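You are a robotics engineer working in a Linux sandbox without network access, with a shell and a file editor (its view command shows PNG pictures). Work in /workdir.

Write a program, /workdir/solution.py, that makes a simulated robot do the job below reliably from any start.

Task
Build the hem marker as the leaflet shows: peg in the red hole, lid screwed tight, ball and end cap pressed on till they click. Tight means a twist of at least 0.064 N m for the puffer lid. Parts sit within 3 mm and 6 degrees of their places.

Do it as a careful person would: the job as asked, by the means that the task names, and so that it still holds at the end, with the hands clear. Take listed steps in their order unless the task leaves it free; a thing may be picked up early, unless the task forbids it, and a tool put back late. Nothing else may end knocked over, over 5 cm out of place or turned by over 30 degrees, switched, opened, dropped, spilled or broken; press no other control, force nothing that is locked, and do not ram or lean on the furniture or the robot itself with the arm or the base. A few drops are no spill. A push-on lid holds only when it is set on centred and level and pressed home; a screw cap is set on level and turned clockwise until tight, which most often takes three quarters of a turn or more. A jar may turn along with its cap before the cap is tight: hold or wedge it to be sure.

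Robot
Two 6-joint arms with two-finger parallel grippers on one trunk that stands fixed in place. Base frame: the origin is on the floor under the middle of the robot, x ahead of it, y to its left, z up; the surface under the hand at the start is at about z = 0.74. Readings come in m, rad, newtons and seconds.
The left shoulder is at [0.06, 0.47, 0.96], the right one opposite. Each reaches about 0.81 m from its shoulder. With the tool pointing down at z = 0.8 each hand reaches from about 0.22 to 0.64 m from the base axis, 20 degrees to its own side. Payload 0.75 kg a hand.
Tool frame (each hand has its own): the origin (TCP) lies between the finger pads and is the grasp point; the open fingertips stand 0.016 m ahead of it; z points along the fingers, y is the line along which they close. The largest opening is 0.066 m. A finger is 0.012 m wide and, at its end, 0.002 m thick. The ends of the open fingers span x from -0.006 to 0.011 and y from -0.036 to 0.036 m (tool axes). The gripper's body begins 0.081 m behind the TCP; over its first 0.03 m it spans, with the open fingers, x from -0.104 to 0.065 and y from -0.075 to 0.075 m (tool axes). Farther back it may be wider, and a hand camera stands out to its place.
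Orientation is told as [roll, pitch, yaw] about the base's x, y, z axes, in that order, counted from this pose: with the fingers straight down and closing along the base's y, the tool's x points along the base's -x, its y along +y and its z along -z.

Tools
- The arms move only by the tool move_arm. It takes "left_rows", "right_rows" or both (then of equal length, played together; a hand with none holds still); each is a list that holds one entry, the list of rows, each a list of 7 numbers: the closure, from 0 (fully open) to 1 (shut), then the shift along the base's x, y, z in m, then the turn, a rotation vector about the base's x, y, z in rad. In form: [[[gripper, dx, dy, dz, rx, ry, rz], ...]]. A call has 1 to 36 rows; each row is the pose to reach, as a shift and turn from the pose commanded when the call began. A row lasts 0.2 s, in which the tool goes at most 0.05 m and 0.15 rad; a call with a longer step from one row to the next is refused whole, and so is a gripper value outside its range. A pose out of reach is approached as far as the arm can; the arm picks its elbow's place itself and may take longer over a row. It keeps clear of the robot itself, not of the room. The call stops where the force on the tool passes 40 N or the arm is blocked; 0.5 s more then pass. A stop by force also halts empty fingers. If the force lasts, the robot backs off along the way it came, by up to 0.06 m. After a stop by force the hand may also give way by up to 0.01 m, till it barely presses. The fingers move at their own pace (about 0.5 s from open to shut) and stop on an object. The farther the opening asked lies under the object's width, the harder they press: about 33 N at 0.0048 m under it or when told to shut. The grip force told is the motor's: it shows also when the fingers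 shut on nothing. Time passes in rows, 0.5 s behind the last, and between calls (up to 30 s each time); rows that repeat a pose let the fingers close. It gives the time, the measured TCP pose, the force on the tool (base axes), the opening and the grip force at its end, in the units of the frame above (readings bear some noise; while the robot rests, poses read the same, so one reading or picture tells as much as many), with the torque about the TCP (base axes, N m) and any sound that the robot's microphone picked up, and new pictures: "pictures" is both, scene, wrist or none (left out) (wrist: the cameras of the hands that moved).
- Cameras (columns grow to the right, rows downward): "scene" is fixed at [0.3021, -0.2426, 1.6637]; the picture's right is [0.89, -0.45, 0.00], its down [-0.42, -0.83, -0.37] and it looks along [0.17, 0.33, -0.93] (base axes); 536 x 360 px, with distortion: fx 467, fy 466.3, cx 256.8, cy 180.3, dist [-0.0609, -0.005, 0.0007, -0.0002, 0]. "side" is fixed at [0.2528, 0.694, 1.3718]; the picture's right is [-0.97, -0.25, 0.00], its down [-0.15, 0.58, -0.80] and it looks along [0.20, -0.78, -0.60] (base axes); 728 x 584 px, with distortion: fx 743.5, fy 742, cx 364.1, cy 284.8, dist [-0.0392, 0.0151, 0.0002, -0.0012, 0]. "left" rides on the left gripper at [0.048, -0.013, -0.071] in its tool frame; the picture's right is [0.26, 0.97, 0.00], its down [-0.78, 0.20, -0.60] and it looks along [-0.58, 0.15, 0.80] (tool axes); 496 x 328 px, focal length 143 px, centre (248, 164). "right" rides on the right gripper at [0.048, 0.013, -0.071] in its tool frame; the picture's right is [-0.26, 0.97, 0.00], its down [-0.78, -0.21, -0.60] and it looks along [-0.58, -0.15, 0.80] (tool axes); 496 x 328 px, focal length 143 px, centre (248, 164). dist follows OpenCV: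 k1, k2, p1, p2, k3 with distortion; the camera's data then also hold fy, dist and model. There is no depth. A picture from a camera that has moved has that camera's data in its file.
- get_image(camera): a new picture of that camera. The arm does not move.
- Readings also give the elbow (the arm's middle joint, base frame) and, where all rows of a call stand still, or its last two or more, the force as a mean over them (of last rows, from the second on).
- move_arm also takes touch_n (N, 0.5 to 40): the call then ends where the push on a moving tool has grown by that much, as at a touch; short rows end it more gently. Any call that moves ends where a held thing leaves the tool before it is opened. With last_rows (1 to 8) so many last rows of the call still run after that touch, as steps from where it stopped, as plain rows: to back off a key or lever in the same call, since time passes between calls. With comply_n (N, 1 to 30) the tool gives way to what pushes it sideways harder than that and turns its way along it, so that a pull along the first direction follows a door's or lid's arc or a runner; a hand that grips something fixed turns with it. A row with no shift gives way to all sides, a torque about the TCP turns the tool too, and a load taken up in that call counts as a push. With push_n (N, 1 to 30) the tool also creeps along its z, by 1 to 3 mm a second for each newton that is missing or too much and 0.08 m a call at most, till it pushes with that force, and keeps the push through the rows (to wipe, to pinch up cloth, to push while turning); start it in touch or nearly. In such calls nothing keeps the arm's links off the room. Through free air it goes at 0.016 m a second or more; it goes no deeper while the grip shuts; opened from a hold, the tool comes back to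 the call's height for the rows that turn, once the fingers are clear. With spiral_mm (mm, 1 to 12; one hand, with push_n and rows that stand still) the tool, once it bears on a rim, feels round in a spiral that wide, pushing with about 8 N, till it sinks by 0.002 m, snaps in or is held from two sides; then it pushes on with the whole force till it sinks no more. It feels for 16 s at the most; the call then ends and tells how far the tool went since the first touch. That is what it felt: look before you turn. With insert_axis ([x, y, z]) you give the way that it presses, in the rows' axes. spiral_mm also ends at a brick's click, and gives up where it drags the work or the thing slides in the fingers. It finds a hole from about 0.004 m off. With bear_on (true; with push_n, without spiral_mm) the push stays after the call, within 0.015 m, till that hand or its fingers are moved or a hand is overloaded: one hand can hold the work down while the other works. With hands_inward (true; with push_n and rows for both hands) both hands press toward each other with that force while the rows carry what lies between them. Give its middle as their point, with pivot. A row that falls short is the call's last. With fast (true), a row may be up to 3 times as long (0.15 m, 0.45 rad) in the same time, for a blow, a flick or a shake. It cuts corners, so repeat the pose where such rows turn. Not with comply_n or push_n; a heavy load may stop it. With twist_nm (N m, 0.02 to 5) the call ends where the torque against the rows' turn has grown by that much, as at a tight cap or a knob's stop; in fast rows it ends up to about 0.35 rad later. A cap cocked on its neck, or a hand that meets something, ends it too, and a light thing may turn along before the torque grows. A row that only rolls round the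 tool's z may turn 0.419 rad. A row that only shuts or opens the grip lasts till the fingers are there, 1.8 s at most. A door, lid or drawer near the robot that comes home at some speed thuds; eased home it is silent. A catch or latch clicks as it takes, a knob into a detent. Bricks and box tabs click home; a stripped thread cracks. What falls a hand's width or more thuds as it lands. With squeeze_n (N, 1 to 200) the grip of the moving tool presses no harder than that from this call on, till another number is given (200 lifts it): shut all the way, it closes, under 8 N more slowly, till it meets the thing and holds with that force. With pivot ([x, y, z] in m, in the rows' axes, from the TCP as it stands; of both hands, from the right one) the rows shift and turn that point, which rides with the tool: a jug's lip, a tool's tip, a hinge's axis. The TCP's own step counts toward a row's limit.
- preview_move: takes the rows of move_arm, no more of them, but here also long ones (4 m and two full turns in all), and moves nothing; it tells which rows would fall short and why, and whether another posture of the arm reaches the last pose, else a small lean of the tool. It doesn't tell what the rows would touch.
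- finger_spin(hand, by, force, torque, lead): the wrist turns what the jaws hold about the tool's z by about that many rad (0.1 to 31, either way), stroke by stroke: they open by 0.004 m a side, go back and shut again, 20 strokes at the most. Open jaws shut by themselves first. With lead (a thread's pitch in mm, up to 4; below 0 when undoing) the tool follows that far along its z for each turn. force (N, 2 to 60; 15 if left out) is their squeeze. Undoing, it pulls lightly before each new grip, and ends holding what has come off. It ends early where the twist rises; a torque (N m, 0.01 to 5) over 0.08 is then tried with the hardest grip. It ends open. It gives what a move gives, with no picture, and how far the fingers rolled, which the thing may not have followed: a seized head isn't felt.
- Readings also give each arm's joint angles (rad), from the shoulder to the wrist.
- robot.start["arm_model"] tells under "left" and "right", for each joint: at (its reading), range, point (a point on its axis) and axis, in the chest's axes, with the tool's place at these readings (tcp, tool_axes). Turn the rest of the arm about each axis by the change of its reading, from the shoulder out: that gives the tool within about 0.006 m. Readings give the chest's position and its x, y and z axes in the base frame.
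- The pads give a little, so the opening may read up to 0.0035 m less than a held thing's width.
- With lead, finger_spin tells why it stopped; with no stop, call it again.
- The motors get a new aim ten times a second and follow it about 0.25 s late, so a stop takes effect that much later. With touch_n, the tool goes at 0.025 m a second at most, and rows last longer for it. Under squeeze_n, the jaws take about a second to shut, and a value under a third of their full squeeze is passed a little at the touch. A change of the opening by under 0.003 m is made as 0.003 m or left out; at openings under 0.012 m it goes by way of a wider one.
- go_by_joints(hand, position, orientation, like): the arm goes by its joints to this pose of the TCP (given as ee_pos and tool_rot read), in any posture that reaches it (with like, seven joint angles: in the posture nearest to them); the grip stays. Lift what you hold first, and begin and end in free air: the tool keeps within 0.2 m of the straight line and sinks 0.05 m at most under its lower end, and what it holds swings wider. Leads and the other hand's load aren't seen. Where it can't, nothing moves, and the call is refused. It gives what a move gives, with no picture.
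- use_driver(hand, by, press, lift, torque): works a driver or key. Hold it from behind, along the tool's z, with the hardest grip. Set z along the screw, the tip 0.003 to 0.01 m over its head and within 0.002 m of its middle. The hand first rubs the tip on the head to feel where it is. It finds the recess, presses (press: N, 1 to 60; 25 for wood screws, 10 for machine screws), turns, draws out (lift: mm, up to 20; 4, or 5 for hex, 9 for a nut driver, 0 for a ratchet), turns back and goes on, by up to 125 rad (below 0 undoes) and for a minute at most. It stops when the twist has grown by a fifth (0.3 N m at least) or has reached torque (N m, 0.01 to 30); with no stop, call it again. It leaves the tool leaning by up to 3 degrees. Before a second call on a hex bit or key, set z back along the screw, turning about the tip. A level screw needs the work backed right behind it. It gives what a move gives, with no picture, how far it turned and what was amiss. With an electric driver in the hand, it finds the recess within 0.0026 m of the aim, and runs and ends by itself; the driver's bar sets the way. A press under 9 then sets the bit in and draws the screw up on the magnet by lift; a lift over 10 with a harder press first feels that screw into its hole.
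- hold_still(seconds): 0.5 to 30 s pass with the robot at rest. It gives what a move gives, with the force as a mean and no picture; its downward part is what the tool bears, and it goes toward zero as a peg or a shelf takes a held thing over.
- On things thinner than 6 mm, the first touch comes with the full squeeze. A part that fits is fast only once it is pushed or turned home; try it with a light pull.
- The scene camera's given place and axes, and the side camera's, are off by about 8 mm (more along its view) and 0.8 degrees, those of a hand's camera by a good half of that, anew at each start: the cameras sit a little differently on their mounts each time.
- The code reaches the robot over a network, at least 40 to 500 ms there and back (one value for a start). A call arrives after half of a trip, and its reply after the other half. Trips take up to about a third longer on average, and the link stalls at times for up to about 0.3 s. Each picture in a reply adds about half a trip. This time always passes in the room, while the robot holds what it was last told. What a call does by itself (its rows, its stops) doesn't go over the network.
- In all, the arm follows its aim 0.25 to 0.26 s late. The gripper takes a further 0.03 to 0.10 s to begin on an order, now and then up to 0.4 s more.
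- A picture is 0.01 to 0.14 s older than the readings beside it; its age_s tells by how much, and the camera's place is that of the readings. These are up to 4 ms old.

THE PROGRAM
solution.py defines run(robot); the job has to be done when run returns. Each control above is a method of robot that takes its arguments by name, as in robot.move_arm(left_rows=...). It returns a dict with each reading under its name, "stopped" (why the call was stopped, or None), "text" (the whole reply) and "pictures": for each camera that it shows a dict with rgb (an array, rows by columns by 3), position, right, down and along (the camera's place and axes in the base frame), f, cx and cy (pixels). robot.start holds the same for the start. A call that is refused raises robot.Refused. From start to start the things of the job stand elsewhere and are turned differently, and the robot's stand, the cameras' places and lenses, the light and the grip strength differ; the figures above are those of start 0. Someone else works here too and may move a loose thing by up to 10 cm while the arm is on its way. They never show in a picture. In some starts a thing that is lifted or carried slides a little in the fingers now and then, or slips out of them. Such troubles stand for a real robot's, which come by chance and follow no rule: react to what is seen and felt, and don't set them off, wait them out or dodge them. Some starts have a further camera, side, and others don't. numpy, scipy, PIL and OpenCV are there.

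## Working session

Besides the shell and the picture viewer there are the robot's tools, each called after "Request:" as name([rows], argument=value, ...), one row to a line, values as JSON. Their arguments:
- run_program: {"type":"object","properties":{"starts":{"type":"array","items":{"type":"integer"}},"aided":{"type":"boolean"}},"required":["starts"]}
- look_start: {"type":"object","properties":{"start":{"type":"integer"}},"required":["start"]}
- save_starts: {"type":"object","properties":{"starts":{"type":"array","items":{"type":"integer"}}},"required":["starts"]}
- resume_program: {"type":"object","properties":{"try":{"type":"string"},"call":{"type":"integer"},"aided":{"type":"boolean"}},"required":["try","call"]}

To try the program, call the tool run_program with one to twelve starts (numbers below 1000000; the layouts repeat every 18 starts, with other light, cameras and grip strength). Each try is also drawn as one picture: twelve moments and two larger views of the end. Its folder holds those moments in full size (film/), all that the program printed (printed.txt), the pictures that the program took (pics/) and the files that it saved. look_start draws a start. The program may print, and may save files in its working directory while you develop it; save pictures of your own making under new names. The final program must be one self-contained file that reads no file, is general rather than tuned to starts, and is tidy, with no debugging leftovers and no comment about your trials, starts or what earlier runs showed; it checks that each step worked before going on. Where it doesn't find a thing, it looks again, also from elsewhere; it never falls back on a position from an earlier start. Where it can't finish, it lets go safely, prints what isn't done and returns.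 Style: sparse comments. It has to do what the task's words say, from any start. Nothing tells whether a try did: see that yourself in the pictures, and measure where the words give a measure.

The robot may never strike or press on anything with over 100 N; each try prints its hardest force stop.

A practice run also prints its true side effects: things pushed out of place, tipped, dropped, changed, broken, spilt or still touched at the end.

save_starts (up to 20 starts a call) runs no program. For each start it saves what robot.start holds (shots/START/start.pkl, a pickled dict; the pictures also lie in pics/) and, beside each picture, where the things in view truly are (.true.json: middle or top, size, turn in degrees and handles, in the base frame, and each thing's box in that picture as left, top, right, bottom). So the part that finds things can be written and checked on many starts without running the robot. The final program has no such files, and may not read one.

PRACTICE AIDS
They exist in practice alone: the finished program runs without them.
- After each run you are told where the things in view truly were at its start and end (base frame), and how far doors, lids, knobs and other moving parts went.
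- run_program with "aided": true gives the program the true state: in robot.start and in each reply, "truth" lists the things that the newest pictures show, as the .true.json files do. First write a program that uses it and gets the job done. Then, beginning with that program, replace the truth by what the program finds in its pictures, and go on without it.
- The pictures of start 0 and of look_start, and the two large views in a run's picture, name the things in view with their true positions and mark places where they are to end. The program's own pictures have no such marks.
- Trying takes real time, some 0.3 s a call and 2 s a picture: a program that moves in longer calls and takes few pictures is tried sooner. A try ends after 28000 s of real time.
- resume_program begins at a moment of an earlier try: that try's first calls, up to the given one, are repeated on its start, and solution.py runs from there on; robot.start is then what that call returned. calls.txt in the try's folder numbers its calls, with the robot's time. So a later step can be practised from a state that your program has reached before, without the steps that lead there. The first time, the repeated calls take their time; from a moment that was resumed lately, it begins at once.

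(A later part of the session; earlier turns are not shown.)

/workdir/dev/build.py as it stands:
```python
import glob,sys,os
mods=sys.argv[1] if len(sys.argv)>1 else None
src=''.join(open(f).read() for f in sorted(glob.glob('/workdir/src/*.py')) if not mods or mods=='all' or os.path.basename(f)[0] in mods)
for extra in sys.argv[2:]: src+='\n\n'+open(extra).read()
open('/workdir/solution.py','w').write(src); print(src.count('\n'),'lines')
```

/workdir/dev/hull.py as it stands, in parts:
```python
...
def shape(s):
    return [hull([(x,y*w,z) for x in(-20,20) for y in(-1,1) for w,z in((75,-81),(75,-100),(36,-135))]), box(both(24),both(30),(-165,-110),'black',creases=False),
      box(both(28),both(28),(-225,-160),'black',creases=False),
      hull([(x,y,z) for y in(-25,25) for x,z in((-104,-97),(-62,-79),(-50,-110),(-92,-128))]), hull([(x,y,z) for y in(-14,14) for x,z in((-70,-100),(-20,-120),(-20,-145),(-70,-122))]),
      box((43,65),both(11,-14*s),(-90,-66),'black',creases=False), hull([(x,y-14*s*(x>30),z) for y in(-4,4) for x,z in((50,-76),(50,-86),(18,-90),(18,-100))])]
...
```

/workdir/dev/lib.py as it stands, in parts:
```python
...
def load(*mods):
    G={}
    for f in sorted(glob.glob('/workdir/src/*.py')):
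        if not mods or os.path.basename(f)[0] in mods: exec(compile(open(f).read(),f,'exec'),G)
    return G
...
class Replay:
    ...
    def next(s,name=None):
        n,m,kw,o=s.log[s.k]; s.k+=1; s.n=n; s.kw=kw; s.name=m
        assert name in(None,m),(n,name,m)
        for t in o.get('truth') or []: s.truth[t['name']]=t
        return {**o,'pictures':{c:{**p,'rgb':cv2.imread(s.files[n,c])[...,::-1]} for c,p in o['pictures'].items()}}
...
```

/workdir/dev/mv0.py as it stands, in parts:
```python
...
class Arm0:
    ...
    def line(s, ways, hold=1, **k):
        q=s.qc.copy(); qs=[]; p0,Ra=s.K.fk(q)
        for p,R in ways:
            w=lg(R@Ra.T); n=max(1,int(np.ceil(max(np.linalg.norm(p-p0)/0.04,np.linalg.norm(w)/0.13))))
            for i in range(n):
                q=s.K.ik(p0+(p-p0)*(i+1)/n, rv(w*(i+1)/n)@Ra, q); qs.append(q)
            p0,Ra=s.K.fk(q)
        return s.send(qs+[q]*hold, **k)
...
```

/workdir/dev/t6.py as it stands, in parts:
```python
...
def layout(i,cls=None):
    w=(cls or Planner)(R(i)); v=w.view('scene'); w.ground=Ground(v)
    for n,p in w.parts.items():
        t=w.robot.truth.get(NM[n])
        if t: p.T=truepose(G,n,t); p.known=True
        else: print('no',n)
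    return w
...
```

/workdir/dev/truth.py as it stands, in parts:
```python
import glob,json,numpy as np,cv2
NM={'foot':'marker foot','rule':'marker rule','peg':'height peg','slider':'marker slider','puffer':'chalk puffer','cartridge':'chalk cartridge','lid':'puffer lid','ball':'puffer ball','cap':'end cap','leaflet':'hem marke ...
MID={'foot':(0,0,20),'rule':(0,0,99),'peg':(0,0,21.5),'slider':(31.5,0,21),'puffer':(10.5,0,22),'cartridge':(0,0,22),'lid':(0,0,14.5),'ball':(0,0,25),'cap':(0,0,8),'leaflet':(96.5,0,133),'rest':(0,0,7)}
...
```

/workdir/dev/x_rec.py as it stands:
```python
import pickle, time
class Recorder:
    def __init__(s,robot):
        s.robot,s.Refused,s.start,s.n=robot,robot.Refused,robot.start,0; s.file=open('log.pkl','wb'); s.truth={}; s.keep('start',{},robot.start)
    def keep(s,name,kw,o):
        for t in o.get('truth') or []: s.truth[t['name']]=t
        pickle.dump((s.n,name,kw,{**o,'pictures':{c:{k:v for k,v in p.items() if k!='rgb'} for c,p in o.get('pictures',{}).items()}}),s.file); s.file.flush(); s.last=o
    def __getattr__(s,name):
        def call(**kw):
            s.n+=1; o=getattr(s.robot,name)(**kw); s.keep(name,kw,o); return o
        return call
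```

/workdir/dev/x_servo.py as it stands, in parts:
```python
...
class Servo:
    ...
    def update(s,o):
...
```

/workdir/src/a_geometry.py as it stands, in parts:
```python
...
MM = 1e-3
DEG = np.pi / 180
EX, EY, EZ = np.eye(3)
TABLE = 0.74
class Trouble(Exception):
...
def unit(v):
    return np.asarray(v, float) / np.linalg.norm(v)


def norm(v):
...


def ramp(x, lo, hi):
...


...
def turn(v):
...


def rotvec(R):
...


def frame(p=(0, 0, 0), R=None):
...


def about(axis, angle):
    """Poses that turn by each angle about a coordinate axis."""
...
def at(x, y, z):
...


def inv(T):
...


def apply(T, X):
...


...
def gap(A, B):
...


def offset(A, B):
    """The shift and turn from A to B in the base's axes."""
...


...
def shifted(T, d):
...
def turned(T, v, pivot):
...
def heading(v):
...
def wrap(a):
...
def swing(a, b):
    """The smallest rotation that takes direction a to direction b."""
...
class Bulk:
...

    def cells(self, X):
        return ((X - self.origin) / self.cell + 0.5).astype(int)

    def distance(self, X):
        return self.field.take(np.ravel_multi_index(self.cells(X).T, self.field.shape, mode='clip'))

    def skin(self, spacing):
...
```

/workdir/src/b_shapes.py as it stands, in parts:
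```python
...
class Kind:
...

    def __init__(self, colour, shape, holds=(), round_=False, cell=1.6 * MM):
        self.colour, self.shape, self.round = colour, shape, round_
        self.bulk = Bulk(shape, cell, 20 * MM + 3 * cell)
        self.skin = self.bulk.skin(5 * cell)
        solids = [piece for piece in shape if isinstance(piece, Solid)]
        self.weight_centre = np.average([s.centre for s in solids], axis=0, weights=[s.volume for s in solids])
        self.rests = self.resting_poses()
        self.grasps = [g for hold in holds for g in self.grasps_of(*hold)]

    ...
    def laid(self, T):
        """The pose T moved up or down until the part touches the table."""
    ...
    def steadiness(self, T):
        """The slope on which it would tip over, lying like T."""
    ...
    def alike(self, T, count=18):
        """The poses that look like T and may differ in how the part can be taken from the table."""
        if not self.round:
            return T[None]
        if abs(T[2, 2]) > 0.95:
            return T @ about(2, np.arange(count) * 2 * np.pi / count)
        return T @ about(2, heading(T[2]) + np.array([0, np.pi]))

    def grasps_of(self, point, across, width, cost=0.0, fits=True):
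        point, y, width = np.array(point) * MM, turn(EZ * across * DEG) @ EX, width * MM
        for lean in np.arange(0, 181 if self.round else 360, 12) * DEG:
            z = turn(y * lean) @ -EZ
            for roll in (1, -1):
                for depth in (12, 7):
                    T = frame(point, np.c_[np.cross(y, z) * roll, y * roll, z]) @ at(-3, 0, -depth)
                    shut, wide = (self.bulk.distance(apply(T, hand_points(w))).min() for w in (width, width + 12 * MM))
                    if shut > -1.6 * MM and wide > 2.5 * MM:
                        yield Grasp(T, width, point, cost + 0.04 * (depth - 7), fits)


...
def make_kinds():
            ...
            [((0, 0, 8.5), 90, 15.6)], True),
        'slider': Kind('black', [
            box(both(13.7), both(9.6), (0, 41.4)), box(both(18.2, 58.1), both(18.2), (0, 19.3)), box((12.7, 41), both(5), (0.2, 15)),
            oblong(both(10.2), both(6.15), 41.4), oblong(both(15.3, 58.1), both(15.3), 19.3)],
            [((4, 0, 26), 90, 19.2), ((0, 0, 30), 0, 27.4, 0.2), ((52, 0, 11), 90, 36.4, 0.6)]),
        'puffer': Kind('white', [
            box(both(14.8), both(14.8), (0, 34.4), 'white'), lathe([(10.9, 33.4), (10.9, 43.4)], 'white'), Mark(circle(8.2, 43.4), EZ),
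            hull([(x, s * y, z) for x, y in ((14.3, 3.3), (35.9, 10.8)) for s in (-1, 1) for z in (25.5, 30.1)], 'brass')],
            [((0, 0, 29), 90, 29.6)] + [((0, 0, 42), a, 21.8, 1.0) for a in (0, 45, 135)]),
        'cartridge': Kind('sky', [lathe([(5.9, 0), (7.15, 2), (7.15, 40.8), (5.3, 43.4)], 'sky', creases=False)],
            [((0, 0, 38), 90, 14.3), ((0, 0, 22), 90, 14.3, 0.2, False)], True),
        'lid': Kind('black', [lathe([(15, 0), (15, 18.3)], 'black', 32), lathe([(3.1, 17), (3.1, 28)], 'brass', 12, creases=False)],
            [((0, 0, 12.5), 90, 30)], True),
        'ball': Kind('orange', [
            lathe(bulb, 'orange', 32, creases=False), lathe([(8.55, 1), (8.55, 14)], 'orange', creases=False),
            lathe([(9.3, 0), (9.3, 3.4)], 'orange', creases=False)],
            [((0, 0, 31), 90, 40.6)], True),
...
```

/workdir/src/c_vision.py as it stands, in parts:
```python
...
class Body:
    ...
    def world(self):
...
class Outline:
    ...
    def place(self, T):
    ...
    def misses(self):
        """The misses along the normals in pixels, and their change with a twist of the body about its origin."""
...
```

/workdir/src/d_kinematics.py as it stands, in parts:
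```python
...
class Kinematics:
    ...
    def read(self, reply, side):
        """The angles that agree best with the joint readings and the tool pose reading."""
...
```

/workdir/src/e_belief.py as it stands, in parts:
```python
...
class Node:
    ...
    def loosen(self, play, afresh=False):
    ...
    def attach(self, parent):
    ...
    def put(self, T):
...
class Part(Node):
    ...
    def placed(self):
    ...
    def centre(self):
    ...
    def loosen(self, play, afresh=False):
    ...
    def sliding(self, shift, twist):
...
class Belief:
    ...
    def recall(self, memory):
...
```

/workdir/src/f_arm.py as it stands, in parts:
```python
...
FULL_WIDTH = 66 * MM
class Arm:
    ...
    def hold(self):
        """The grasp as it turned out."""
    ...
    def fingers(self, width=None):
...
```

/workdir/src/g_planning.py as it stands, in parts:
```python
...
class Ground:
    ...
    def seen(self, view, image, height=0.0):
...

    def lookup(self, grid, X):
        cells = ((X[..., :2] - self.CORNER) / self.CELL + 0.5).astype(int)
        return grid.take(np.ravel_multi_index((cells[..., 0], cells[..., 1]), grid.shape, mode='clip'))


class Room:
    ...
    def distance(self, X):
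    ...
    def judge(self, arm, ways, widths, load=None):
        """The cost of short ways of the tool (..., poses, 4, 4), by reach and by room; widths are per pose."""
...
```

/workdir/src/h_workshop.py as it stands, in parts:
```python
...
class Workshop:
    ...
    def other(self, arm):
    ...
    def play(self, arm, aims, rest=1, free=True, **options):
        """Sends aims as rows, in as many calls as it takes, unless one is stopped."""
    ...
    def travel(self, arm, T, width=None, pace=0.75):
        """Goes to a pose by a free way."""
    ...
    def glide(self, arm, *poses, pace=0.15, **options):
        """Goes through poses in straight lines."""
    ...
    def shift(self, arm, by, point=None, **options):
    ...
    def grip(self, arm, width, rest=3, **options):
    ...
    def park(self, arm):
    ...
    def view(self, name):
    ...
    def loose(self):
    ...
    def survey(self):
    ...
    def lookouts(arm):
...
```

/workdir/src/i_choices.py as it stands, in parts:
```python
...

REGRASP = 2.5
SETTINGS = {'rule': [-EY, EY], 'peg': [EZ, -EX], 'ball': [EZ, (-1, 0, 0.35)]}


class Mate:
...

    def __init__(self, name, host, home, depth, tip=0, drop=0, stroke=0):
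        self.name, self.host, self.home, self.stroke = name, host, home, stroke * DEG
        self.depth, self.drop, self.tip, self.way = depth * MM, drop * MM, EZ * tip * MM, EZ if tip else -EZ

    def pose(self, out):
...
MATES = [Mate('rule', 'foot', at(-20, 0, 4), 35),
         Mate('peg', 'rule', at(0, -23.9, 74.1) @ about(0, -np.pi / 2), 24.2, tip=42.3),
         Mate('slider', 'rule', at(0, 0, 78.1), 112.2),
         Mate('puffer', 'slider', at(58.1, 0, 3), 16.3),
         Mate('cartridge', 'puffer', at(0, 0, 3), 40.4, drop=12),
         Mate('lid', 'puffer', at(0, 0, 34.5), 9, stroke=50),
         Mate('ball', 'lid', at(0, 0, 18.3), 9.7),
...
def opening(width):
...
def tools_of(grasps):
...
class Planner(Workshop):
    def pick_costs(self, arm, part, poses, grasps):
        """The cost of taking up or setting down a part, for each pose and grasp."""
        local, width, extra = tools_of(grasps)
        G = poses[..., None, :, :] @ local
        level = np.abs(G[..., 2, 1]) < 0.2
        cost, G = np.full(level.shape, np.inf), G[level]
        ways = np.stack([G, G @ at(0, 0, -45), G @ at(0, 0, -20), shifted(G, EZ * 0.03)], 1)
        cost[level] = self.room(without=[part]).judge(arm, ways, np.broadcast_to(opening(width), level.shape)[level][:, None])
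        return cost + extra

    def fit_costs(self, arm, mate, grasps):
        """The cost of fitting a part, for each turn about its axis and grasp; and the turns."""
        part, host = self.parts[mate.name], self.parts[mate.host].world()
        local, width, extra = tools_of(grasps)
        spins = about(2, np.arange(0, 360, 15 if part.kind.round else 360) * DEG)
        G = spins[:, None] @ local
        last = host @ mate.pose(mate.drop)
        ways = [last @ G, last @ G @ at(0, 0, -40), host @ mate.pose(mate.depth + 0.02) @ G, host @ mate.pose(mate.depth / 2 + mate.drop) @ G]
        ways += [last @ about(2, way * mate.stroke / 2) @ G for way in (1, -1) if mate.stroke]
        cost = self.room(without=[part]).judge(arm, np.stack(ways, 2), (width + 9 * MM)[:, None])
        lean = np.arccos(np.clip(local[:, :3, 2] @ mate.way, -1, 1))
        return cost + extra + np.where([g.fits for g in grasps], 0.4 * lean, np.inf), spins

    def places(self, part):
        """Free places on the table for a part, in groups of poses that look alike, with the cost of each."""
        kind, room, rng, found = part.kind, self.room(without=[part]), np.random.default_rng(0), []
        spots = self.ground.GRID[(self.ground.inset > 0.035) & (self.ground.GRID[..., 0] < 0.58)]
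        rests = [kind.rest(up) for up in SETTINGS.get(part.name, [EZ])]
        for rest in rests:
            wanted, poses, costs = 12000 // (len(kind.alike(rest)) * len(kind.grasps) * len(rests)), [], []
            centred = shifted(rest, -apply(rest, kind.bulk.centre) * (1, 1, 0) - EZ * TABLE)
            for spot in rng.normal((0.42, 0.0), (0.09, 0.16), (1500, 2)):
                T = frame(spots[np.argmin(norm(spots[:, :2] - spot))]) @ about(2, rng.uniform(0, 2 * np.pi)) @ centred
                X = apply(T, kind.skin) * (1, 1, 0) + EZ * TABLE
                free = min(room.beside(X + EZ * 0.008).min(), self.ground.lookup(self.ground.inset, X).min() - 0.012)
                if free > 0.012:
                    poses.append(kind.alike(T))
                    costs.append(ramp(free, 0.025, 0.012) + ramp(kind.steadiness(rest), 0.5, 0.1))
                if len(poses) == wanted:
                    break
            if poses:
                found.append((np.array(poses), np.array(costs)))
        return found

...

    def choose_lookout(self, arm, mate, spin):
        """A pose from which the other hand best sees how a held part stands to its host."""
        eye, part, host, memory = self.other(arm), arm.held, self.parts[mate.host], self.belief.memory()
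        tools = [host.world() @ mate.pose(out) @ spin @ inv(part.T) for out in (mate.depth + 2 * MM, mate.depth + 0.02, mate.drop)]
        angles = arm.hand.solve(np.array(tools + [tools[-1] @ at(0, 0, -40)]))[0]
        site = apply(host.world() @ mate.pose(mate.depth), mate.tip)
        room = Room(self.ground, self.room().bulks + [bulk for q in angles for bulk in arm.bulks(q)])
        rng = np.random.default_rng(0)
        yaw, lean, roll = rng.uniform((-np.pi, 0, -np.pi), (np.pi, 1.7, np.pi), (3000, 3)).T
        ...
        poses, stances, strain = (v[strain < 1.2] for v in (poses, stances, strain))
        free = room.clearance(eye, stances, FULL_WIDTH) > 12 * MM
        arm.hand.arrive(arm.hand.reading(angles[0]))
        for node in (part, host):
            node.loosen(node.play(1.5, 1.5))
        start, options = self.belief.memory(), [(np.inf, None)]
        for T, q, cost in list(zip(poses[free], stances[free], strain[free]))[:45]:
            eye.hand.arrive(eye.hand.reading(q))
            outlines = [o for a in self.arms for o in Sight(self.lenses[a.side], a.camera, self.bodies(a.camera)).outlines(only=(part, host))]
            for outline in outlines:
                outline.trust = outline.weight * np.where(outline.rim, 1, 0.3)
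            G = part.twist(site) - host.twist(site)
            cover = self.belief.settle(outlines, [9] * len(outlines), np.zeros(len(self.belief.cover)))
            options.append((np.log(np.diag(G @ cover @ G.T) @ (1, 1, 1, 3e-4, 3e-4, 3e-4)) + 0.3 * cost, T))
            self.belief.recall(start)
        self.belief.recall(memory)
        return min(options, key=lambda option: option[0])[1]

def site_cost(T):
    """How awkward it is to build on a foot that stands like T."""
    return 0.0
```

```bash
cd /workdir && python3 - <<'E'
p='src/b_shapes.py'; s=open(p).read()
s=s.replace("""    def grasps_of(self, point, across, width, cost=0.0, fits=True):
        point, y, width = np.array(point) * MM, turn(EZ * across * DEG) @ EX, width * MM
""","""    def grasps_of(self, point, across, width, cost=0.0, fits=True):
        point, y, width = np.array(point) * MM, unit(across), width * MM
""").replace("z = turn(y * lean) @ -EZ","z = turn(y * lean) @ unit(y * y[2] - EZ)")
import re
s=re.sub(r"\), 90, ([\d.]+)",r"), EY, \1",s); s=re.sub(r"\), 0, ([\d.]+)",r"), EX, \1",s)
s=s.replace("[((0, 0, 42), a, 21.8, 1.0) for a in (0, 45, 135)]","[((0, 0, 42), (1, y, 0), 21.8, 1.0) for y in (0, 1, -1)]")
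s=s.replace("[((0, 0, 31), EY, 40.6)]","[((0, 0, 31), (0, 1, z), 41, 1.2 * abs(z)) for z in (0, 0.8, -0.8)]")
open(p,'w').write(s)

p='src/i_choices.py'; s=open(p).read()
s=s.replace("level = np.abs(G[..., 2, 1]) < 0.2","level = np.abs(G[..., 2, 1]) < 0.3")
s=s.replace("def __init__(self, name, host, home, depth, tip=0, drop=0, stroke=0):","def __init__(self, name, host, home, depth, tip=0, drop=0):")
s=s.replace("self.name, self.host, self.home, self.stroke = name, host, home, stroke * DEG","self.name, self.host, self.home = name, host, home").replace(", stroke=50","")
s=s.replace("REGRASP = 2.5\n","REGRASP = 2.5\nSTROKE = 50 * DEG\n")
s=s.replace("""        ways += [last @ about(2, way * mate.stroke / 2) @ G for way in (1, -1) if mate.stroke]
""","")
a=s.index("    def places(self, part):"); b=s.index("    def choose_lookout(")
s=s[:a]+'''    def stroke_costs(self, arm, lid):
        """Tool poses in the middle of a turning stroke, and the cost of each."""
        local, width, extra = tools_of([g for g in lid.kind.grasps if g.cost > 0.1])
        G = (about(2, np.arange(0, 360, 10) * DEG)[:, None] @ local).reshape(-1, 4, 4)
        ways = [lid.world() @ about(2, STROKE * t) @ G for t in (0, 0.5, -0.5)]
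        cost = self.room(without=[lid]).judge(arm, np.stack(ways + [ways[1] @ at(0, 0, -35)], 1), width[0] + 9 * MM)
        return ways[0], cost + 0.8 * np.arccos(np.clip(-G[:, 2, 2], -1, 1))

    def spots(self, part, rest, count):
        """Poses on free parts of the table, and what speaks against each."""
        ground, rng, taken = self.ground, np.random.default_rng(0), np.zeros(self.ground.top.shape, np.uint8)
        for bulk, T in self.room(without=[part]).bulks:
            cv2.fillConvexPoly(taken, cv2.convexHull(ground.cells(apply(T, bulk.corners))[:, ::-1].astype(np.int32)), 1)
        free = np.minimum(distance_transform_edt(taken == 0) * ground.CELL, ground.inset - 0.012)
        rest = shifted(rest, -apply(rest, part.kind.bulk.centre) * (1, 1, 0))
        poses = shifted(about(2, rng.uniform(0, 2 * np.pi, count)) @ rest, rng.normal((0.44, 0, 0), (0.09, 0.15, 0), (count, 3)))
        poses = poses[ground.lookup(free, poses[:, :3] @ np.r_[part.kind.bulk.centre, 1]) > 0.015]
        skin = part.kind.skin[np.unique(np.floor(apply(rest, part.kind.skin)[:, :2] / 0.01), axis=0, return_index=True)[1]]
        room = ground.lookup(free, skin @ poses[:, :3, :3].swapaxes(1, 2) + poses[:, None, :3, 3]).min(1)
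        return poses[room > 0.011], ramp(room[room > 0.011], 0.025, 0.011) + ramp(part.kind.steadiness(rest), 0.5, 0.1)

    def places(self, part, site):
        """Where a part might be put: groups of poses that look alike, the cost of putting it there and that of leaving it."""
        kind, found = part.kind, [] if site is None else [(site[None, None], np.zeros(1), np.zeros(1))]
        for rest in map(kind.rest, SETTINGS.get(part.name, [EZ])):
            wanted = max(12000 // (len(kind.alike(rest)) * len(kind.grasps)), 12)
            poses, costs = (v[:wanted] for v in self.spots(part, rest, 6000))
            if len(poses):
                found.append((np.array([kind.alike(T) for T in poses]), costs, np.full(len(poses), np.inf)))
        return found

    def prospects(self, part, fits, site):
        """The places with the cost of going on from each, and the cost of finishing by each arm and grasp."""
        places = self.places(part, site)
        if not places:
            return [], fits
        groups, setting, staying = [group for place in places for group in place[0]], *(np.concatenate([p[k] for p in places]) for k in (1, 2))
        handle = {arm: np.vstack([self.pick_costs(arm, part, place[0], part.kind.grasps).min(1) for place in places]) for arm in self.arms}
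        for _ in range(4):
            value = REGRASP + setting + np.min([staying] + [(handle[arm] + fits[arm]).min(1) for arm in self.arms], axis=0)
            fits = {arm: np.minimum(fits[arm], (handle[arm] + value[:, None]).min(0)) for arm in self.arms}
        return [(group, cost) for group, cost in zip(groups, value) if np.isfinite(cost)], fits

    def finishing(self, part, mate):
        return {arm: self.fit_costs(arm, mate, part.kind.grasps)[0].min(0) if mate else np.full(len(part.kind.grasps), np.inf) for arm in self.arms}

    def choose_pick(self, part, mate=None, site=None):
        """The cheapest arm, pose and grasp with which to begin bringing a part to its mate or site."""
        poses = part.kind.alike(part.world())
        picks, fits = {arm: self.pick_costs(arm, part, poses, part.kind.grasps) for arm in self.arms}, self.finishing(part, mate)
        if min((picks[arm] + fits[arm]).min() for arm in self.arms) > REGRASP + 1.5:
            fits = self.prospects(part, fits, site)[1]
        arm = min(self.arms, key=lambda arm: (picks[arm] + fits[arm]).min())
        total = picks[arm] + fits[arm]
        k, g = np.unravel_index(total.argmin(), total.shape)
        return total.min(), arm, poses[k], part.kind.grasps[g]

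    def choose_place(self, arm, mate=None, site=None):
        """The best place for what an arm holds, and its cost."""
        options, places = [(np.inf, None)], self.prospects(arm.held, self.finishing(arm.held, mate), site)[0]
        for size in {len(group) for group, _ in places}:
            groups, values = map(np.array, zip(*[place for place in places if len(place[0]) == size]))
            total = self.pick_costs(arm, arm.held, groups, [arm.hold()])[..., 0] + values[:, None]
            options.append((total.min(), groups[np.unravel_index(total.argmin(), total.shape)]))
        return min(options, key=lambda option: option[0])

    def outlook(self, site):
        """Roughly the cost of all steps with the foot standing at a site."""
        memory, total = self.belief.memory(), 0.0
        self.parts['foot'].put(site)
        self.parts['rest'].attach(None)
        for mate in MATES:
            part = self.parts[mate.name]
            grasps, poses = part.kind.grasps[::3], part.kind.alike(part.world(), 9)
            picks = np.array([self.pick_costs(arm, part, poses, grasps).min(0) for arm in self.arms])
            fits = np.array([self.fit_costs(arm, mate, grasps)[0].min(0) for arm in self.arms])
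            total += min((picks + fits).min(), picks.min() + fits.min() + REGRASP + 1, 25)
            part.parent, part.T = self.parts[mate.host], mate.home
            if part.name == 'lid':
                total += min(*(2 * self.stroke_costs(arm, part)[1].min() for arm in self.arms), 25)
        self.belief.recall(memory)
        return total

    def choose_site(self):
        """Where the foot had best stand: its label towards the robot, the cup near an arm, the other parts at a distance."""
        foot = self.parts['foot']
        poses, cost = self.spots(foot, foot.kind.rests[0], 30000)
        yaw, cup = np.arctan2(poses[:, 1, 0], poses[:, 0, 0]), poses[:, :3] @ (0.038, 0, 0, 1)
        cost = cost + np.min([4 * ramp(norm((cup - arm.kinematics.shoulder)[:, :2]), 0.59, 0.69) + 3 * ramp(np.abs(wrap(yaw - best * DEG)), 0.3, 1.3)
                              for arm, best in zip(self.arms, (-180, -105))], axis=0)
        cost += sum(1.5 * ramp(norm((cup - part.centre())[:, :2]), 0.13, 0.06) for part in self.loose() if part is not foot)
        options = [(self.outlook(foot.world()) - REGRASP, None)]
        while len(options) < 6 and np.isfinite(cost).any():
            k = cost.argmin()
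            if self.choose_pick(foot, site=poses[k])[0] < np.inf:
                options.append((self.outlook(poses[k]), poses[k]))
            cost[norm(poses[:, :3, 3] - poses[k, :3, 3]) / 0.05 + np.abs(wrap(yaw - yaw[k])) / 0.5 < 1] = np.inf
        return min(options, key=lambda option: option[0])

'''+s[b:]
s=s[:s.index("def site_cost")].rstrip()+"\n"
open(p,'w').write(s)
p='src/g_planning.py'; s=open(p).read()
s=s.replace("""    def lookup(self, grid, X):
        cells = ((X[..., :2] - self.CORNER) / self.CELL + 0.5).astype(int)
""","""    def cells(self, X):
        return ((X[..., :2] - self.CORNER) / self.CELL + 0.5).astype(int)

    def lookup(self, grid, X):
        cells = self.cells(X)
""")
open(p,'w').write(s)
E
cd dev && cat > t7.py <<'E'
from t6 import *
def dry(w,part,mate=None,site=None):
    out=part.name[:4]+':'
    for k in range(5):
        c,arm,T,g=w.choose_pick(part,mate,site)
        if not np.isfinite(c): return out+'INF'
        out+='%s%d'%(arm.side[0].upper(),round(np.arccos(-(T@g.T)[2,2])/DEG)); arm.held,arm.grasp=part,g; part.parent=arm.hand; part.T=inv(g.T)
        f=w.fit_costs(arm,mate,[arm.hold()])[0].min() if mate else np.inf
        pc,T=w.choose_place(arm,mate,site) if f>3 else (np.inf,None)
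        arm.held=None
        if f<=pc and np.isfinite(f): return out+'(%.1f)'%c
        if T is None: return out+'STUCK'
        part.parent=None; part.T=T; out+='>'
        if site is not None and np.allclose(T,site): return out
    return out+'LOOP'
for i in map(int,sys.argv[1:] or range(18)):
    w=layout(i); P=w.parts; t=time.process_time()
    if not P['leaflet'].known: P['leaflet'].known=True; P['leaflet'].T=frame((0.68,0,TABLE))
    c,site=w.choose_site(); T=P['foot'].world(); f=lambda T:'%d,%d,%d'%(T[0,3]*1e3,T[1,3]*1e3,heading(T[:,0])/DEG)
    out=[f(T)+' -> '+('stay' if site is None else f(site))+' %.0f %.0fs'%(c,time.process_time()-t)]
    if site is not None: out.append(dry(w,P['foot'],site=site)); P['foot'].parent=None; P['foot'].T=site
    for m in MATES:
        part=P[m.name]; out.append(dry(w,part,m)); part.parent=P[m.host]; part.T=m.home
        if m.name=='lid': out.append('turn %.1f'%min(w.stroke_costs(a,part)[1].min() for a in w.arms))
    print(i,' '.join(out),'%.0fs'%(time.process_time()-t),flush=True)
E
(python3 t7.py 0 1 2 3 4 5 6 7 8 > /tmp/a.txt 2>&1 &) ; python3 t7.py 9 10 11 12 13 14 15 16 17 2>&1 | grep -v '^no'; sleep 20; grep -v '^no' /tmp/a.txt
```

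```text
9 524,16,117 -> 522,-31,-101 20 8s foot:R36>L48>R48>L48> rule:R30(2.6) peg:L48>L18(2.6) slid:L48(2.4) puff:R36(1.7) cart:R36(1.4) lid:R36(0.9) turn 0.9 ball:R2(1.0) cap:L48(2.4) 18s
10 521,-88,-88 -> stay 22 6s rule:R42(0.6) peg:L48>L18(2.8) slid:L0>R48(1.6) puff:L12>R36(1.2) cart:R24(1.4) lid:R24(0.7) turn 0.7 ball:R2(0.8) cap:R48(1.6) 14s
11 466,98,72 -> 479,51,-178 21 12s foot:L12>L48> rule:L6(1.3) peg:L48>L6(2.4) slid:L48(0.5) puff:R0>L36(0.9) cart:R36(1.5) lid:R36(1.6) turn 0.7 ball:R26(0.7) cap:R48(2.6) 24s
12 541,113,11 -> 425,298,176 22 5s foot:L36> rule:L6(0.7) peg:R48>L30(2.7) slid:L24(1.1) puff:L48(4.6) cart:L60(4.3) lid:L36(1.6) turn 0.2 ball:R50>L24(0.2) cap:L12(0.9) 18s
13 466,-92,-85 -> stay 11 13s rule:R6(0.7) peg:L48>L6(2.6) slid:L60(1.3) puff:R12(0.6) cart:R12(1.3) lid:R24(0.6) turn 0.3 ball:R14(1.3) cap:R24(1.3) 18s
14 456,-64,92 -> 487,-80,-106 14 11s foot:R0>R48> rule:R42(0.6) peg:R48>R6(2.4) slid:R48(1.4) puff:R12(0.6) cart:R12(1.3) lid:R24(0.6) turn 0.3 ball:R38(0.5) cap:L48(2.7) 21s
15 570,53,-85 -> 553,91,-179 22 8s foot:L36> rule:L6>L6(3.6) peg:R48>L18(2.6) slid:L60(1.0) puff:L36(0.7) cart:L48(1.8) lid:L36(0.7) turn 0.7 ball:R2(3.2) cap:L48(1.6) 15s
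16 545,-114,-66 -> 484,-184,-118 20 9s foot:R24> rule:R42(0.5) peg:L48>R30(3.1) slid:L24>R60(1.8) puff:R0(0.4) cart:R12(1.2) lid:R12(0.5) turn 0.2 ball:R19>R27(2.0) cap:R24(1.4) 22s
17 523,70,-94 -> 478,59,-177 23 12s foot:L48> rule:L42(0.5) peg:L48>L6(2.4) slid:L36(1.6) puff:R36>R48(3.2) cart:R60(1.6) lid:R48(1.1) turn 0.7 ball:L19>L45(0.2) cap:L36(1.5) 27s
0 580,6,52 -> 593,268,-161 50 5s foot:L36>L0>L36> rule:L6(3.4) peg:L48>L18(3.4) slid:L36(0.4) puff:R24>L36(1.9) cart:R24>L60(2.0) lid:R12>L48(1.8) turn 0.3 ball:INF cap:L48(2.7) 20s
1 484,44,-59 -> 450,15,-161 15 12s foot:L24> rule:L18(0.6) peg:L48>L18(2.6) slid:L36(0.8) puff:R24(0.7) cart:R24(1.4) lid:R24(0.7) turn 0.7 ball:R14(0.7) cap:R48(1.7) 19s
2 482,87,-107 -> 447,54,-170 16 11s foot:L24> rule:L6(2.1) peg:L48>L6(2.4) slid:L48(0.5) puff:R48(1.1) cart:R36(1.5) lid:R36(1.5) turn 0.5 ball:R26(0.6) cap:R48(2.0) 18s
3 522,-13,-94 -> 367,-159,-97 20 8s foot:L48>R0> rule:R30(0.6) peg:L48>L6(2.6) slid:L0>L60(1.8) puff:L48>R0(1.5) cart:R36(1.8) lid:R0(0.4) turn 0.2 ball:R26(0.6) cap:R12(1.2) 18s
4 480,117,10 -> 395,-174,-123 20 9s foot:L0>R48> rule:R18(0.6) peg:L48>L30(3.6) slid:L60(2.9) puff:R0(0.4) cart:R0(1.2) lid:R12(0.7) turn 0.2 ball:R19>R13(3.3) cap:R48(4.7) 24s
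5 498,-63,-87 -> 404,-121,-115 16 12s foot:R36> rule:R54(0.7) peg:L48>L18(2.9) slid:R48(1.8) puff:R12(0.6) cart:R36(1.3) lid:R0(0.4) turn 0.2 ball:R2(1.1) cap:L48(2.6) 21s
6 509,20,-89 -> 459,1,-89 18 12s foot:L36> rule:R30(0.8) peg:L48>L6(2.4) slid:L60(0.9) puff:R36(0.7) cart:L60(1.6) lid:R36(0.7) turn 0.7 ball:INF cap:L36(1.5) 23s
7 479,70,178 -> stay 19 13s rule:L6(3.6) peg:L48>L6(2.4) slid:L48(0.9) puff:R24>L12(0.7) cart:L24(1.4) lid:R48(1.4) turn 0.4 ball:R50(0.5) cap:R48(3.3) 21s
8 536,37,165 -> 514,31,176 21 11s foot:R48>L36>R48>L48> rule:L18(1.7) peg:L48>L6(2.5) slid:L48(0.8) puff:R0>L36(1.3) cart:R60(1.6) lid:L36(0.9) turn 0.9 ball:R47(2.8) cap:L48(1.7) 24s
```

```bash
cd /workdir && python3 - <<'E'
p='src/b_shapes.py'; s=open(p).read()
s=s.replace("def __init__(self, colour, shape, holds=(), round_=False, cell=1.6 * MM):\n        self.colour, self.shape, self.round = colour, shape, round_","def __init__(self, colour, shape, holds=(), round_=False, cell=1.6 * MM, slants=(0,)):\n        self.colour, self.shape, self.round, self.slants = colour, shape, round_, np.array(slants) * DEG")
s=s.replace("return T @ about(2, heading(T[2]) + np.array([0, np.pi]))","return T @ about(2, heading(T[2]) + np.r_[self.slants, self.slants + np.pi])")
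s=s.replace("[((0, 0, 31), (0, 1, z), 41, 1.2 * abs(z)) for z in (0, 0.8, -0.8)], True)","[((0, 0, 31), (0, 1, z), 41, 1.2 * abs(z)) for z in (0, 0.8, -0.8)], True, slants=(0, 20, -20, 38, -38))")
open(p,'w').write(s)
p='src/i_choices.py'; s=open(p).read()
s=s.replace("""        level = np.abs(G[..., 2, 1]) < 0.3
""","""        slant = np.abs(G[..., 2, 1])
        level = slant < 0.2 + 0.65 * part.kind.slants.max()
""").replace("        return cost + extra\n\n    def fit_costs","        return cost + extra + slant\n\n    def fit_costs")
s=s.replace("""        options = [(self.outlook(foot.world()) - REGRASP, None)]
        while len(options) < 6 and np.isfinite(cost).any():
            k = cost.argmin()
            if self.choose_pick(foot, site=poses[k])[0] < np.inf:
                options.append((self.outlook(poses[k]), poses[k]))
""","""        options = [(self.outlook(foot.world()), None)]
        while len(options) < 8 and np.isfinite(cost).any():
            k = cost.argmin()
            options.append((0.6 * self.choose_pick(foot, site=poses[k])[0] + self.outlook(poses[k]), poses[k]))
""")
open(p,'w').write(s)
E
cd dev; (python3 t7.py 0 3 6 > /tmp/a.txt 2>&1 &) ; python3 t7.py 8 9 12 2>&1 | grep -v '^no'; sleep 8; grep -v '^no' /tmp/a.txt
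```

```text
8 536,37,165 -> stay 23 9s rule:INF peg:L48>L6(2.5) slid:L48(0.7) puff:R12>L36(0.9) cart:R60(1.8) lid:L36(0.9) turn 1.0 ball:R43(1.4) cap:L48(1.9) 16s
9 524,16,117 -> stay 28 10s rule:INF peg:L48>L6(2.7) slid:L48(2.0) puff:R48>L36(0.8) cart:R60(2.0) lid:L36(0.8) turn 1.0 ball:R14(1.3) cap:L48(1.9) 17s
12 541,113,11 -> 425,298,176 24 10s foot:L36> rule:L6(0.7) peg:R48>L30(2.7) slid:L24(1.1) puff:L48(4.6) cart:L60(4.3) lid:L36(1.6) turn 0.2 ball:R50>L24(0.2) cap:L12(0.9) 25s
0 580,6,52 -> 593,268,-161 41 6s foot:L36>L0>L36> rule:L6(3.4) peg:L48>L18(3.4) slid:L36(0.4) puff:R24>L36(1.9) cart:R24>L60(2.0) lid:R12>L48(1.8) turn 0.3 ball:R46>L43(2.7) cap:L48(2.7) 25s
3 522,-13,-94 -> 437,-102,-116 23 11s foot:L36> rule:R30(0.6) peg:L48>L18(2.8) slid:L60(1.3) puff:L48>L36>R0(0.4) cart:R36(1.8) lid:R0(0.6) turn 0.2 ball:R19(2.4) cap:R24(1.2) 21s
```

```bash
cd /workdir && python3 - <<'E'
p='src/i_choices.py'; s=open(p).read()
s=s.replace("SETTINGS = {'rule': [-EY, EY], ","SETTINGS = {'rule': [-EY], ")
s=s.replace("""            grasps, poses = part.kind.grasps[::3], part.kind.alike(part.world(), 9)
""","""            ups = np.vstack([part.kind.alike(part.kind.rest(up))[:, 2, :3] for up in SETTINGS.get(part.name, [EZ])])
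            grasps = [g for g in part.kind.grasps if ((ups @ g.T[:3, 2] < -0.45) & (np.abs(ups @ g.T[:3, 1]) < 0.2)).any()][::3]
            poses = part.kind.alike(part.world(), 9)
""")
open(p,'w').write(s)
E
cat > src/j_skills.py <<'E'


# ---------------------------------------------------------------- handling

class Fitter(Planner):
    def holder(self, part):
        return next((arm for arm in self.arms if arm.held is part), None)

    def locate(self, part):
        """Looks for a missing part from above, then from the hands."""
        if not part.known:
            for arm in self.arms:
                self.park(arm)
            self.look('scene')
        for arm in self.arms:
            for T in self.lookouts(arm):
                if not part.known:
                    self.park(self.other(arm))
                    self.travel(arm, T, FULL_WIDTH)
                    self.look(arm.side)
        if not part.known:
            raise Trouble(f'the {part.name} is not to be seen')

    def pick(self, arm, part, T, grasp):
        part.put(T)
        self.park(self.other(arm))
        self.travel(arm, T @ grasp.T @ at(0, 0, -45), min(grasp.width + 26 * MM, FULL_WIDTH))
        for back in (45, 18):
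            if back < 45:
                self.glide(arm, part.world() @ grasp.T @ at(0, 0, -back), pace=0.3)
            self.look(arm.side)
            change = gap(T, part.world())
            if not part.known or norm(change[:3]) > 0.02 or norm(change[3:]) > 0.3:
                raise Trouble(f'the {part.name} is not where it was')
        arm.closure = 1 - opening(grasp.width) / FULL_WIDTH
        self.glide(arm, part.world() @ grasp.T, rest=2, free=False)
        self.grip(arm, 0, squeeze_n=200)
        if abs(arm.width + 1.5 * MM - grasp.width) > 4 * MM:
            self.withdraw(arm, opening(max(grasp.width, arm.width)))
            part.loosen(part.sliding(8, 15))
            raise Trouble(f'the grip on the {part.name} missed')
        arm.held, arm.grasp = part, grasp
        for rest in self.parts.values():
            if rest.parent is part and rest.name == 'rest':
                rest.attach(None)
        part.attach(arm.hand)
        self.centre(arm)
        part.loosen(part.play((1.2, 0.4, 1.2), (1, 3, 1), arm.hand.T[:3, :3], apply(part.world(), grasp.point)), afresh=True)
        self.glide(arm, shifted(arm.hand.T, EZ * 0.03), pace=0.25)
        self.check_hold(arm)

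    @staticmethod
    def centre(arm):
        """Moves the held part as the closing fingers do."""
        part, grasp = arm.held, arm.grasp
        point = apply(part.T, grasp.point)
        if not part.kind.round:
            part.T = turned(part.T, rotvec(swing(part.T[:3, :3] @ grasp.T[:3, 1], EY)), point)
        part.T = shifted(part.T, -EY * point[1])

    def check_hold(self, arm, *cameras):
        """Finds anew how the part sits in the fingers."""
        part = arm.held
        if arm.width < arm.grasp.width / 2:
            self.let_go(arm)
            part.known, part.lying = False, part.kind.rests
            raise Trouble(f'the {part.name} slipped out of the fingers')
        part.loosen(part.play((0.8, 0.15, 0.8), (0.3, 2, 0.3), arm.hand.T[:3, :3], apply(part.world(), arm.grasp.point)))
        self.look(arm.side, *cameras)

    def let_go(self, arm):
        part, arm.held = arm.held, None
        part.attach(None)

    def withdraw(self, arm, width):
        self.grip(arm, width)
        self.glide(arm, arm.hand.T @ at(0, 0, -42), pace=0.25)

    def put(self, arm, T):
        part = arm.held
        self.park(self.other(arm))
        self.travel(arm, shifted(T, EZ * 0.03) @ inv(part.T))
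        self.check_hold(arm)
        self.glide(arm, shifted(T, -EZ * MM) @ inv(part.T), rest=2, free=False)
        self.let_go(arm)
        T = part.world()
        rest = part.kind.rest(T[2, :3] if not part.kind.round else (-np.hypot(*T[2, :2]), 0, T[2, 2]))
        up = rest[2, :3] if not part.kind.round or abs(rest[2, 2]) > 0.99 else np.r_[unit(T[2, :2]) * -rest[2, 0], rest[2, 2]]
        part.put(part.kind.laid(turned(T, rotvec(swing(T[:3, :3] @ up, EZ)), part.centre())))
        part.loosen(part.sliding(3, 5), afresh=True)
        if part.kind.round and abs(rest[2, 2]) < 0.9:
            part.loosen(part.play(0, 4, pivot=apply(part.world(), part.kind.weight_centre)))
        part.lying = part.kind.rests
        self.withdraw(arm, opening(arm.grasp.width))
        self.look(arm.side)

    def standing(self, mate, spin):
        """How the part stands to its place: the sideways miss of its tip, how far it is out, and its slant."""
        T, home = self.parts[mate.name].world(), self.parts[mate.host].world() @ mate.home
        way, miss = home[:3, :3] @ mate.way, apply(T, mate.tip) - apply(home, mate.tip)
        slant = rotvec(swing(home[:3, 2], T[:3, 2])) if self.parts[mate.name].kind.round else offset(home, T)[3:]
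        return miss - way * (miss @ way), -miss @ way, slant

    def tool_for(self, arm, mate, spin, out):
        return self.parts[mate.host].world() @ mate.pose(out) @ spin @ inv(arm.held.T)

    def watch(self, arm, mate, eye):
        host = self.parts[mate.host]
        host.loosen(host.play(0.3, 0.2, pivot=apply(host.world() @ mate.pose(mate.depth), mate.tip)))
        self.check_hold(arm, *[eye.side] * bool(eye))
        if not host.placed():
            raise Trouble(f'the {host.name} is not where it was')

    def advance(self, arm, mate, spin, out, **options):
        """Shifts the held part to a depth on its line."""
        side, now, _ = self.standing(mate, spin)
        way = self.parts[mate.host].world()[:3, :3] @ mate.home[:3, :3] @ mate.way
        return self.shift(arm, way * (now - out) - side, apply(arm.held.world(), mate.tip), **options)

    def fit(self, arm, mate, spin):
        part, eye = arm.held, self.other(arm)
        self.park(eye)
        self.travel(arm, self.tool_for(arm, mate, spin, mate.depth + 0.02))
        self.watch(arm, mate, None)
        lookout = self.choose_lookout(arm, mate, spin)
        if lookout is None:
            eye = None
        else:
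            self.travel(eye, lookout, FULL_WIDTH)
        self.watch(arm, mate, eye)
        self.glide(arm, self.tool_for(arm, mate, spin, mate.depth + 6 * MM))
        self.watch(arm, mate, eye)
        self.enter(arm, mate, spin, eye)
        while self.standing(mate, spin)[1] > mate.drop + 0.012:
            out = max(self.standing(mate, spin)[1] - 0.025, mate.drop + 0.004)
            self.glide(arm, self.tool_for(arm, mate, spin, out), free=False)
            self.watch(arm, mate, eye)
            self.tell('deeper', mate)
            if self.standing(mate, spin)[1] > out + 0.006:
                raise Trouble(f'the {part.name} sticks')
        self.advance(arm, mate, spin, mate.drop or -2 * MM, free=False)
        self.watch(arm, mate, eye)
        self.tell('home', mate)
        if part.name in ('ball', 'cap'):
            clicks = self.clicks
            for _ in range(6):
                if self.clicks == clicks:
                    reply = self.shift(arm, -3 * MM * EZ, free=False)
                    self.tell('press %s' % arm.force, mate)
        self.let_go(arm)
        self.withdraw(arm, arm.grasp.width + 9 * MM)
        part.attach(self.parts[mate.host])
        part.T = mate.home @ spin
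        part.loosen(part.play((0.3, 0.3, 3), 0.7, part.world()[:3, :3]), afresh=True)
        self.look(arm.side, *[eye.side] * bool(eye))
        self.tell('free', mate)

    def enter(self, arm, mate, spin, eye):
        for attempt in range(12):
            if norm(self.standing(mate, spin)[2]) > 1.0 * DEG:
                self.glide(arm, self.tool_for(arm, mate, spin, mate.depth + 3 * MM))
            for _ in range(5):
                self.advance(arm, mate, spin, mate.depth + 1.5 * MM)
                side, out, _ = self.standing(mate, spin)
                if norm(side) < 0.35 * MM and out < mate.depth + 2.5 * MM:
                    break
            self.watch(arm, mate, eye)
            self.tell('aligned', mate)
            if norm(self.standing(mate, spin)[0]) > 0.8 * MM:
                continue
            self.advance(arm, mate, spin, mate.depth - 4 * MM, free=False)
            self.tell('pushed', mate)
            self.watch(arm, mate, eye)
            self.tell('seen', mate)
            if self.standing(mate, spin)[1] < mate.depth - 2.2 * MM:
                return
            self.glide(arm, self.tool_for(arm, mate, spin, mate.depth + 4 * MM), free=False)
            self.watch(arm, mate, eye)
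        raise Trouble(f'the {mate.name} does not go in')

    def tell(self, what, mate):
        pass

    def bring(self, part, mate=None, site=None):
        """One move towards a part's mate or site; tells whether it has arrived."""
        arm = self.holder(part)
        if not arm:
            self.locate(part)
            cost, arm, T, grasp = self.choose_pick(part, mate, site)
            if np.isinf(cost):
                raise Trouble(f'no way to take the {part.name}')
            self.pick(arm, part, T, grasp)
        costs, spins = self.fit_costs(arm, mate, [arm.hold()]) if mate else (np.full(1, np.inf), None)
        cost, T = self.choose_place(arm, mate, site) if costs.min() > REGRASP + 0.5 else (np.inf, None)
        if cost < costs.min():
            self.put(arm, T)
            return site is not None and np.allclose(T, site)
        if np.isinf(costs.min()):
            raise Trouble(f'no way on with the {part.name}')
        self.fit(arm, mate, spins[costs.argmin()])
        return True
E
cat > dev/x_dev.py <<'E'
import os, sys, types, io, traceback
if __name__ not in sys.modules or sys.modules[__name__].__dict__ is not globals():
    _m=types.ModuleType(__name__); _m.__dict__.update(globals()); sys.modules[__name__]=_m
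NM={'foot':'marker foot','rule':'marker rule','peg':'height peg','slider':'marker slider','puffer':'chalk puffer','cartridge':'chalk cartridge','lid':'puffer lid','ball':'puffer ball','cap':'end cap','leaflet':'hem marker leaflet','rest':'rule rest'}
np.set_printoptions(suppress=True, precision=1, linewidth=200)
_LOG=[None]
def log(*a):
    if _LOG[0] is None: _LOG[0]=open('dev.txt','w')
    print(*a,file=_LOG[0],flush=True)
def save_state(w,tag):
    class P(pickle.Pickler):
        def persistent_id(s,o):
            if isinstance(o,Kind): return ('kind',next(n for n,p in w.parts.items() if p.kind is o))
            if isinstance(o,type) and o.__module__==__name__: return ('cls',o.__name__)
    state={k:v for k,v in vars(w).items() if k not in('robot','views','outlines')}
    with open(f'state_{w.robot.n}.pkl','wb') as f: P(f).dump(state)
    log('STATE',w.robot.n,tag)
def load_state(path,cls,robot):
    kinds=make_kinds()
    class U(pickle.Unpickler):
        def persistent_load(s,k): return kinds[k[1]] if k[0]=='kind' else globals()[k[1]]
    w=cls.__new__(cls); vars(w).update(U(open(path,'rb')).load()); w.robot=robot; w.views=[]; w.outlines=[]
    return w
def overlay(view,outlines,s=2,g=0.7):
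    im=cv2.resize(view.rgb.clip(0,255),None,fx=s,fy=s,interpolation=cv2.INTER_CUBIC).clip(0,255); im=(255*(im/255.)**g).astype(np.uint8)
    for o in outlines:
        if o.view is view:
            o.place(o.body.world()); uv=np.round(o.uv*s+(s-1)/2).astype(int); hit=(np.abs(o.misses()[0])<0.9)&(o.trust>0.25*o.weight)
            im[uv[:,1].clip(0,len(im)-1),uv[:,0].clip(0,im.shape[1]-1)]=np.where(hit[:,None],(0,255,255),(255,0,255))
    return im[...,::-1]
def dev(base):
  class Dev(base):
    def look(s,*names):
        super().look(*names)
        for n,v in zip(names,s.views): cv2.imwrite(f'look_{s.robot.n:03d}_{n}.png',overlay(v,s.outlines))
        log(s.robot.n,'look',*[n[0] for n in names],' '.join('%s %.2f/%d'%(n[:3],*s.seen(p)) for n,p in s.parts.items() if s.seen(p)[1]>15),*['MISSING '+p.name for p in s.loose() if not p.known])
    def tell(s,what,mate):
        side,out,slant=s.standing(mate,None)
        log(s.robot.n,'  ',mate.name,what,'side',side*1e3,'past entry %.1f'%((mate.depth-out)*1e3),'out %.1f'%(out*1e3),'slant',slant/DEG)
    def note(s,reply,*a,**k):
        t=reply['text']
        if reply['stopped'] or any(x in t for x in('click','thud','crack','sound','hear')): log(s.robot.n,'REPLY',reply['stopped'],[l for l in t.split('\n') if any(x in l for x in('click','thud','crack','sound','hear'))])
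        return super().note(reply,*a,**k)
    def pick(s,arm,part,T,g):
        log(s.robot.n,'PICK',part.name,arm.side,'z',(T@g.T)[:3,2].round(1),'at',T[:3,3]*1e3,'t %.0f cpu %.0f'%(s.robot.last['clock'],time.process_time())); super().pick(arm,part,T,g)
        log(s.robot.n,'held',gap(g.T,inv(part.T))*np.r_[[1e3]*3,[1/DEG]*3],'width %.1f'%(arm.width*1e3))
    def put(s,arm,T):
        log(s.robot.n,'PUT',arm.held.name,T[:3,3]*1e3,'up',T[2,:3]); super().put(arm,T)
    def fit(s,arm,mate,*a):
        log(s.robot.n,'FIT',mate.name); super().fit(arm,mate,*a)
    def bring(s,part,*a,**k):
        save_state(s,part.name); return super().bring(part,*a,**k)
  return Dev
E
cat > dev/x_try.py <<'E'
RESUME=None
def run(robot):
    r=Recorder(robot)
    if RESUME: w=load_state(RESUME,dev(Fitter),r); r.n=int(RESUME.split('_')[-1][:-4])
    else: w=dev(Fitter)(r); w.survey()
    try:
        if not RESUME:
            c,site=w.choose_site(); log('site',c,site)
            while site is not None and not w.bring(w.parts['foot'],site=site): pass
        for m in MATES[:1]:
            while w.parts[m.name].parent is not w.parts[m.host] and not w.bring(w.parts[m.name],m): pass
        save_state(w,'end')
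    except Exception:
        log(traceback.format_exc()); print(traceback.format_exc()[-300:])
E
python3 dev/build.py all dev/x_rec.py dev/x_dev.py dev/x_try.py && python3 -c "import solution"
```

```text
1883 lines
```

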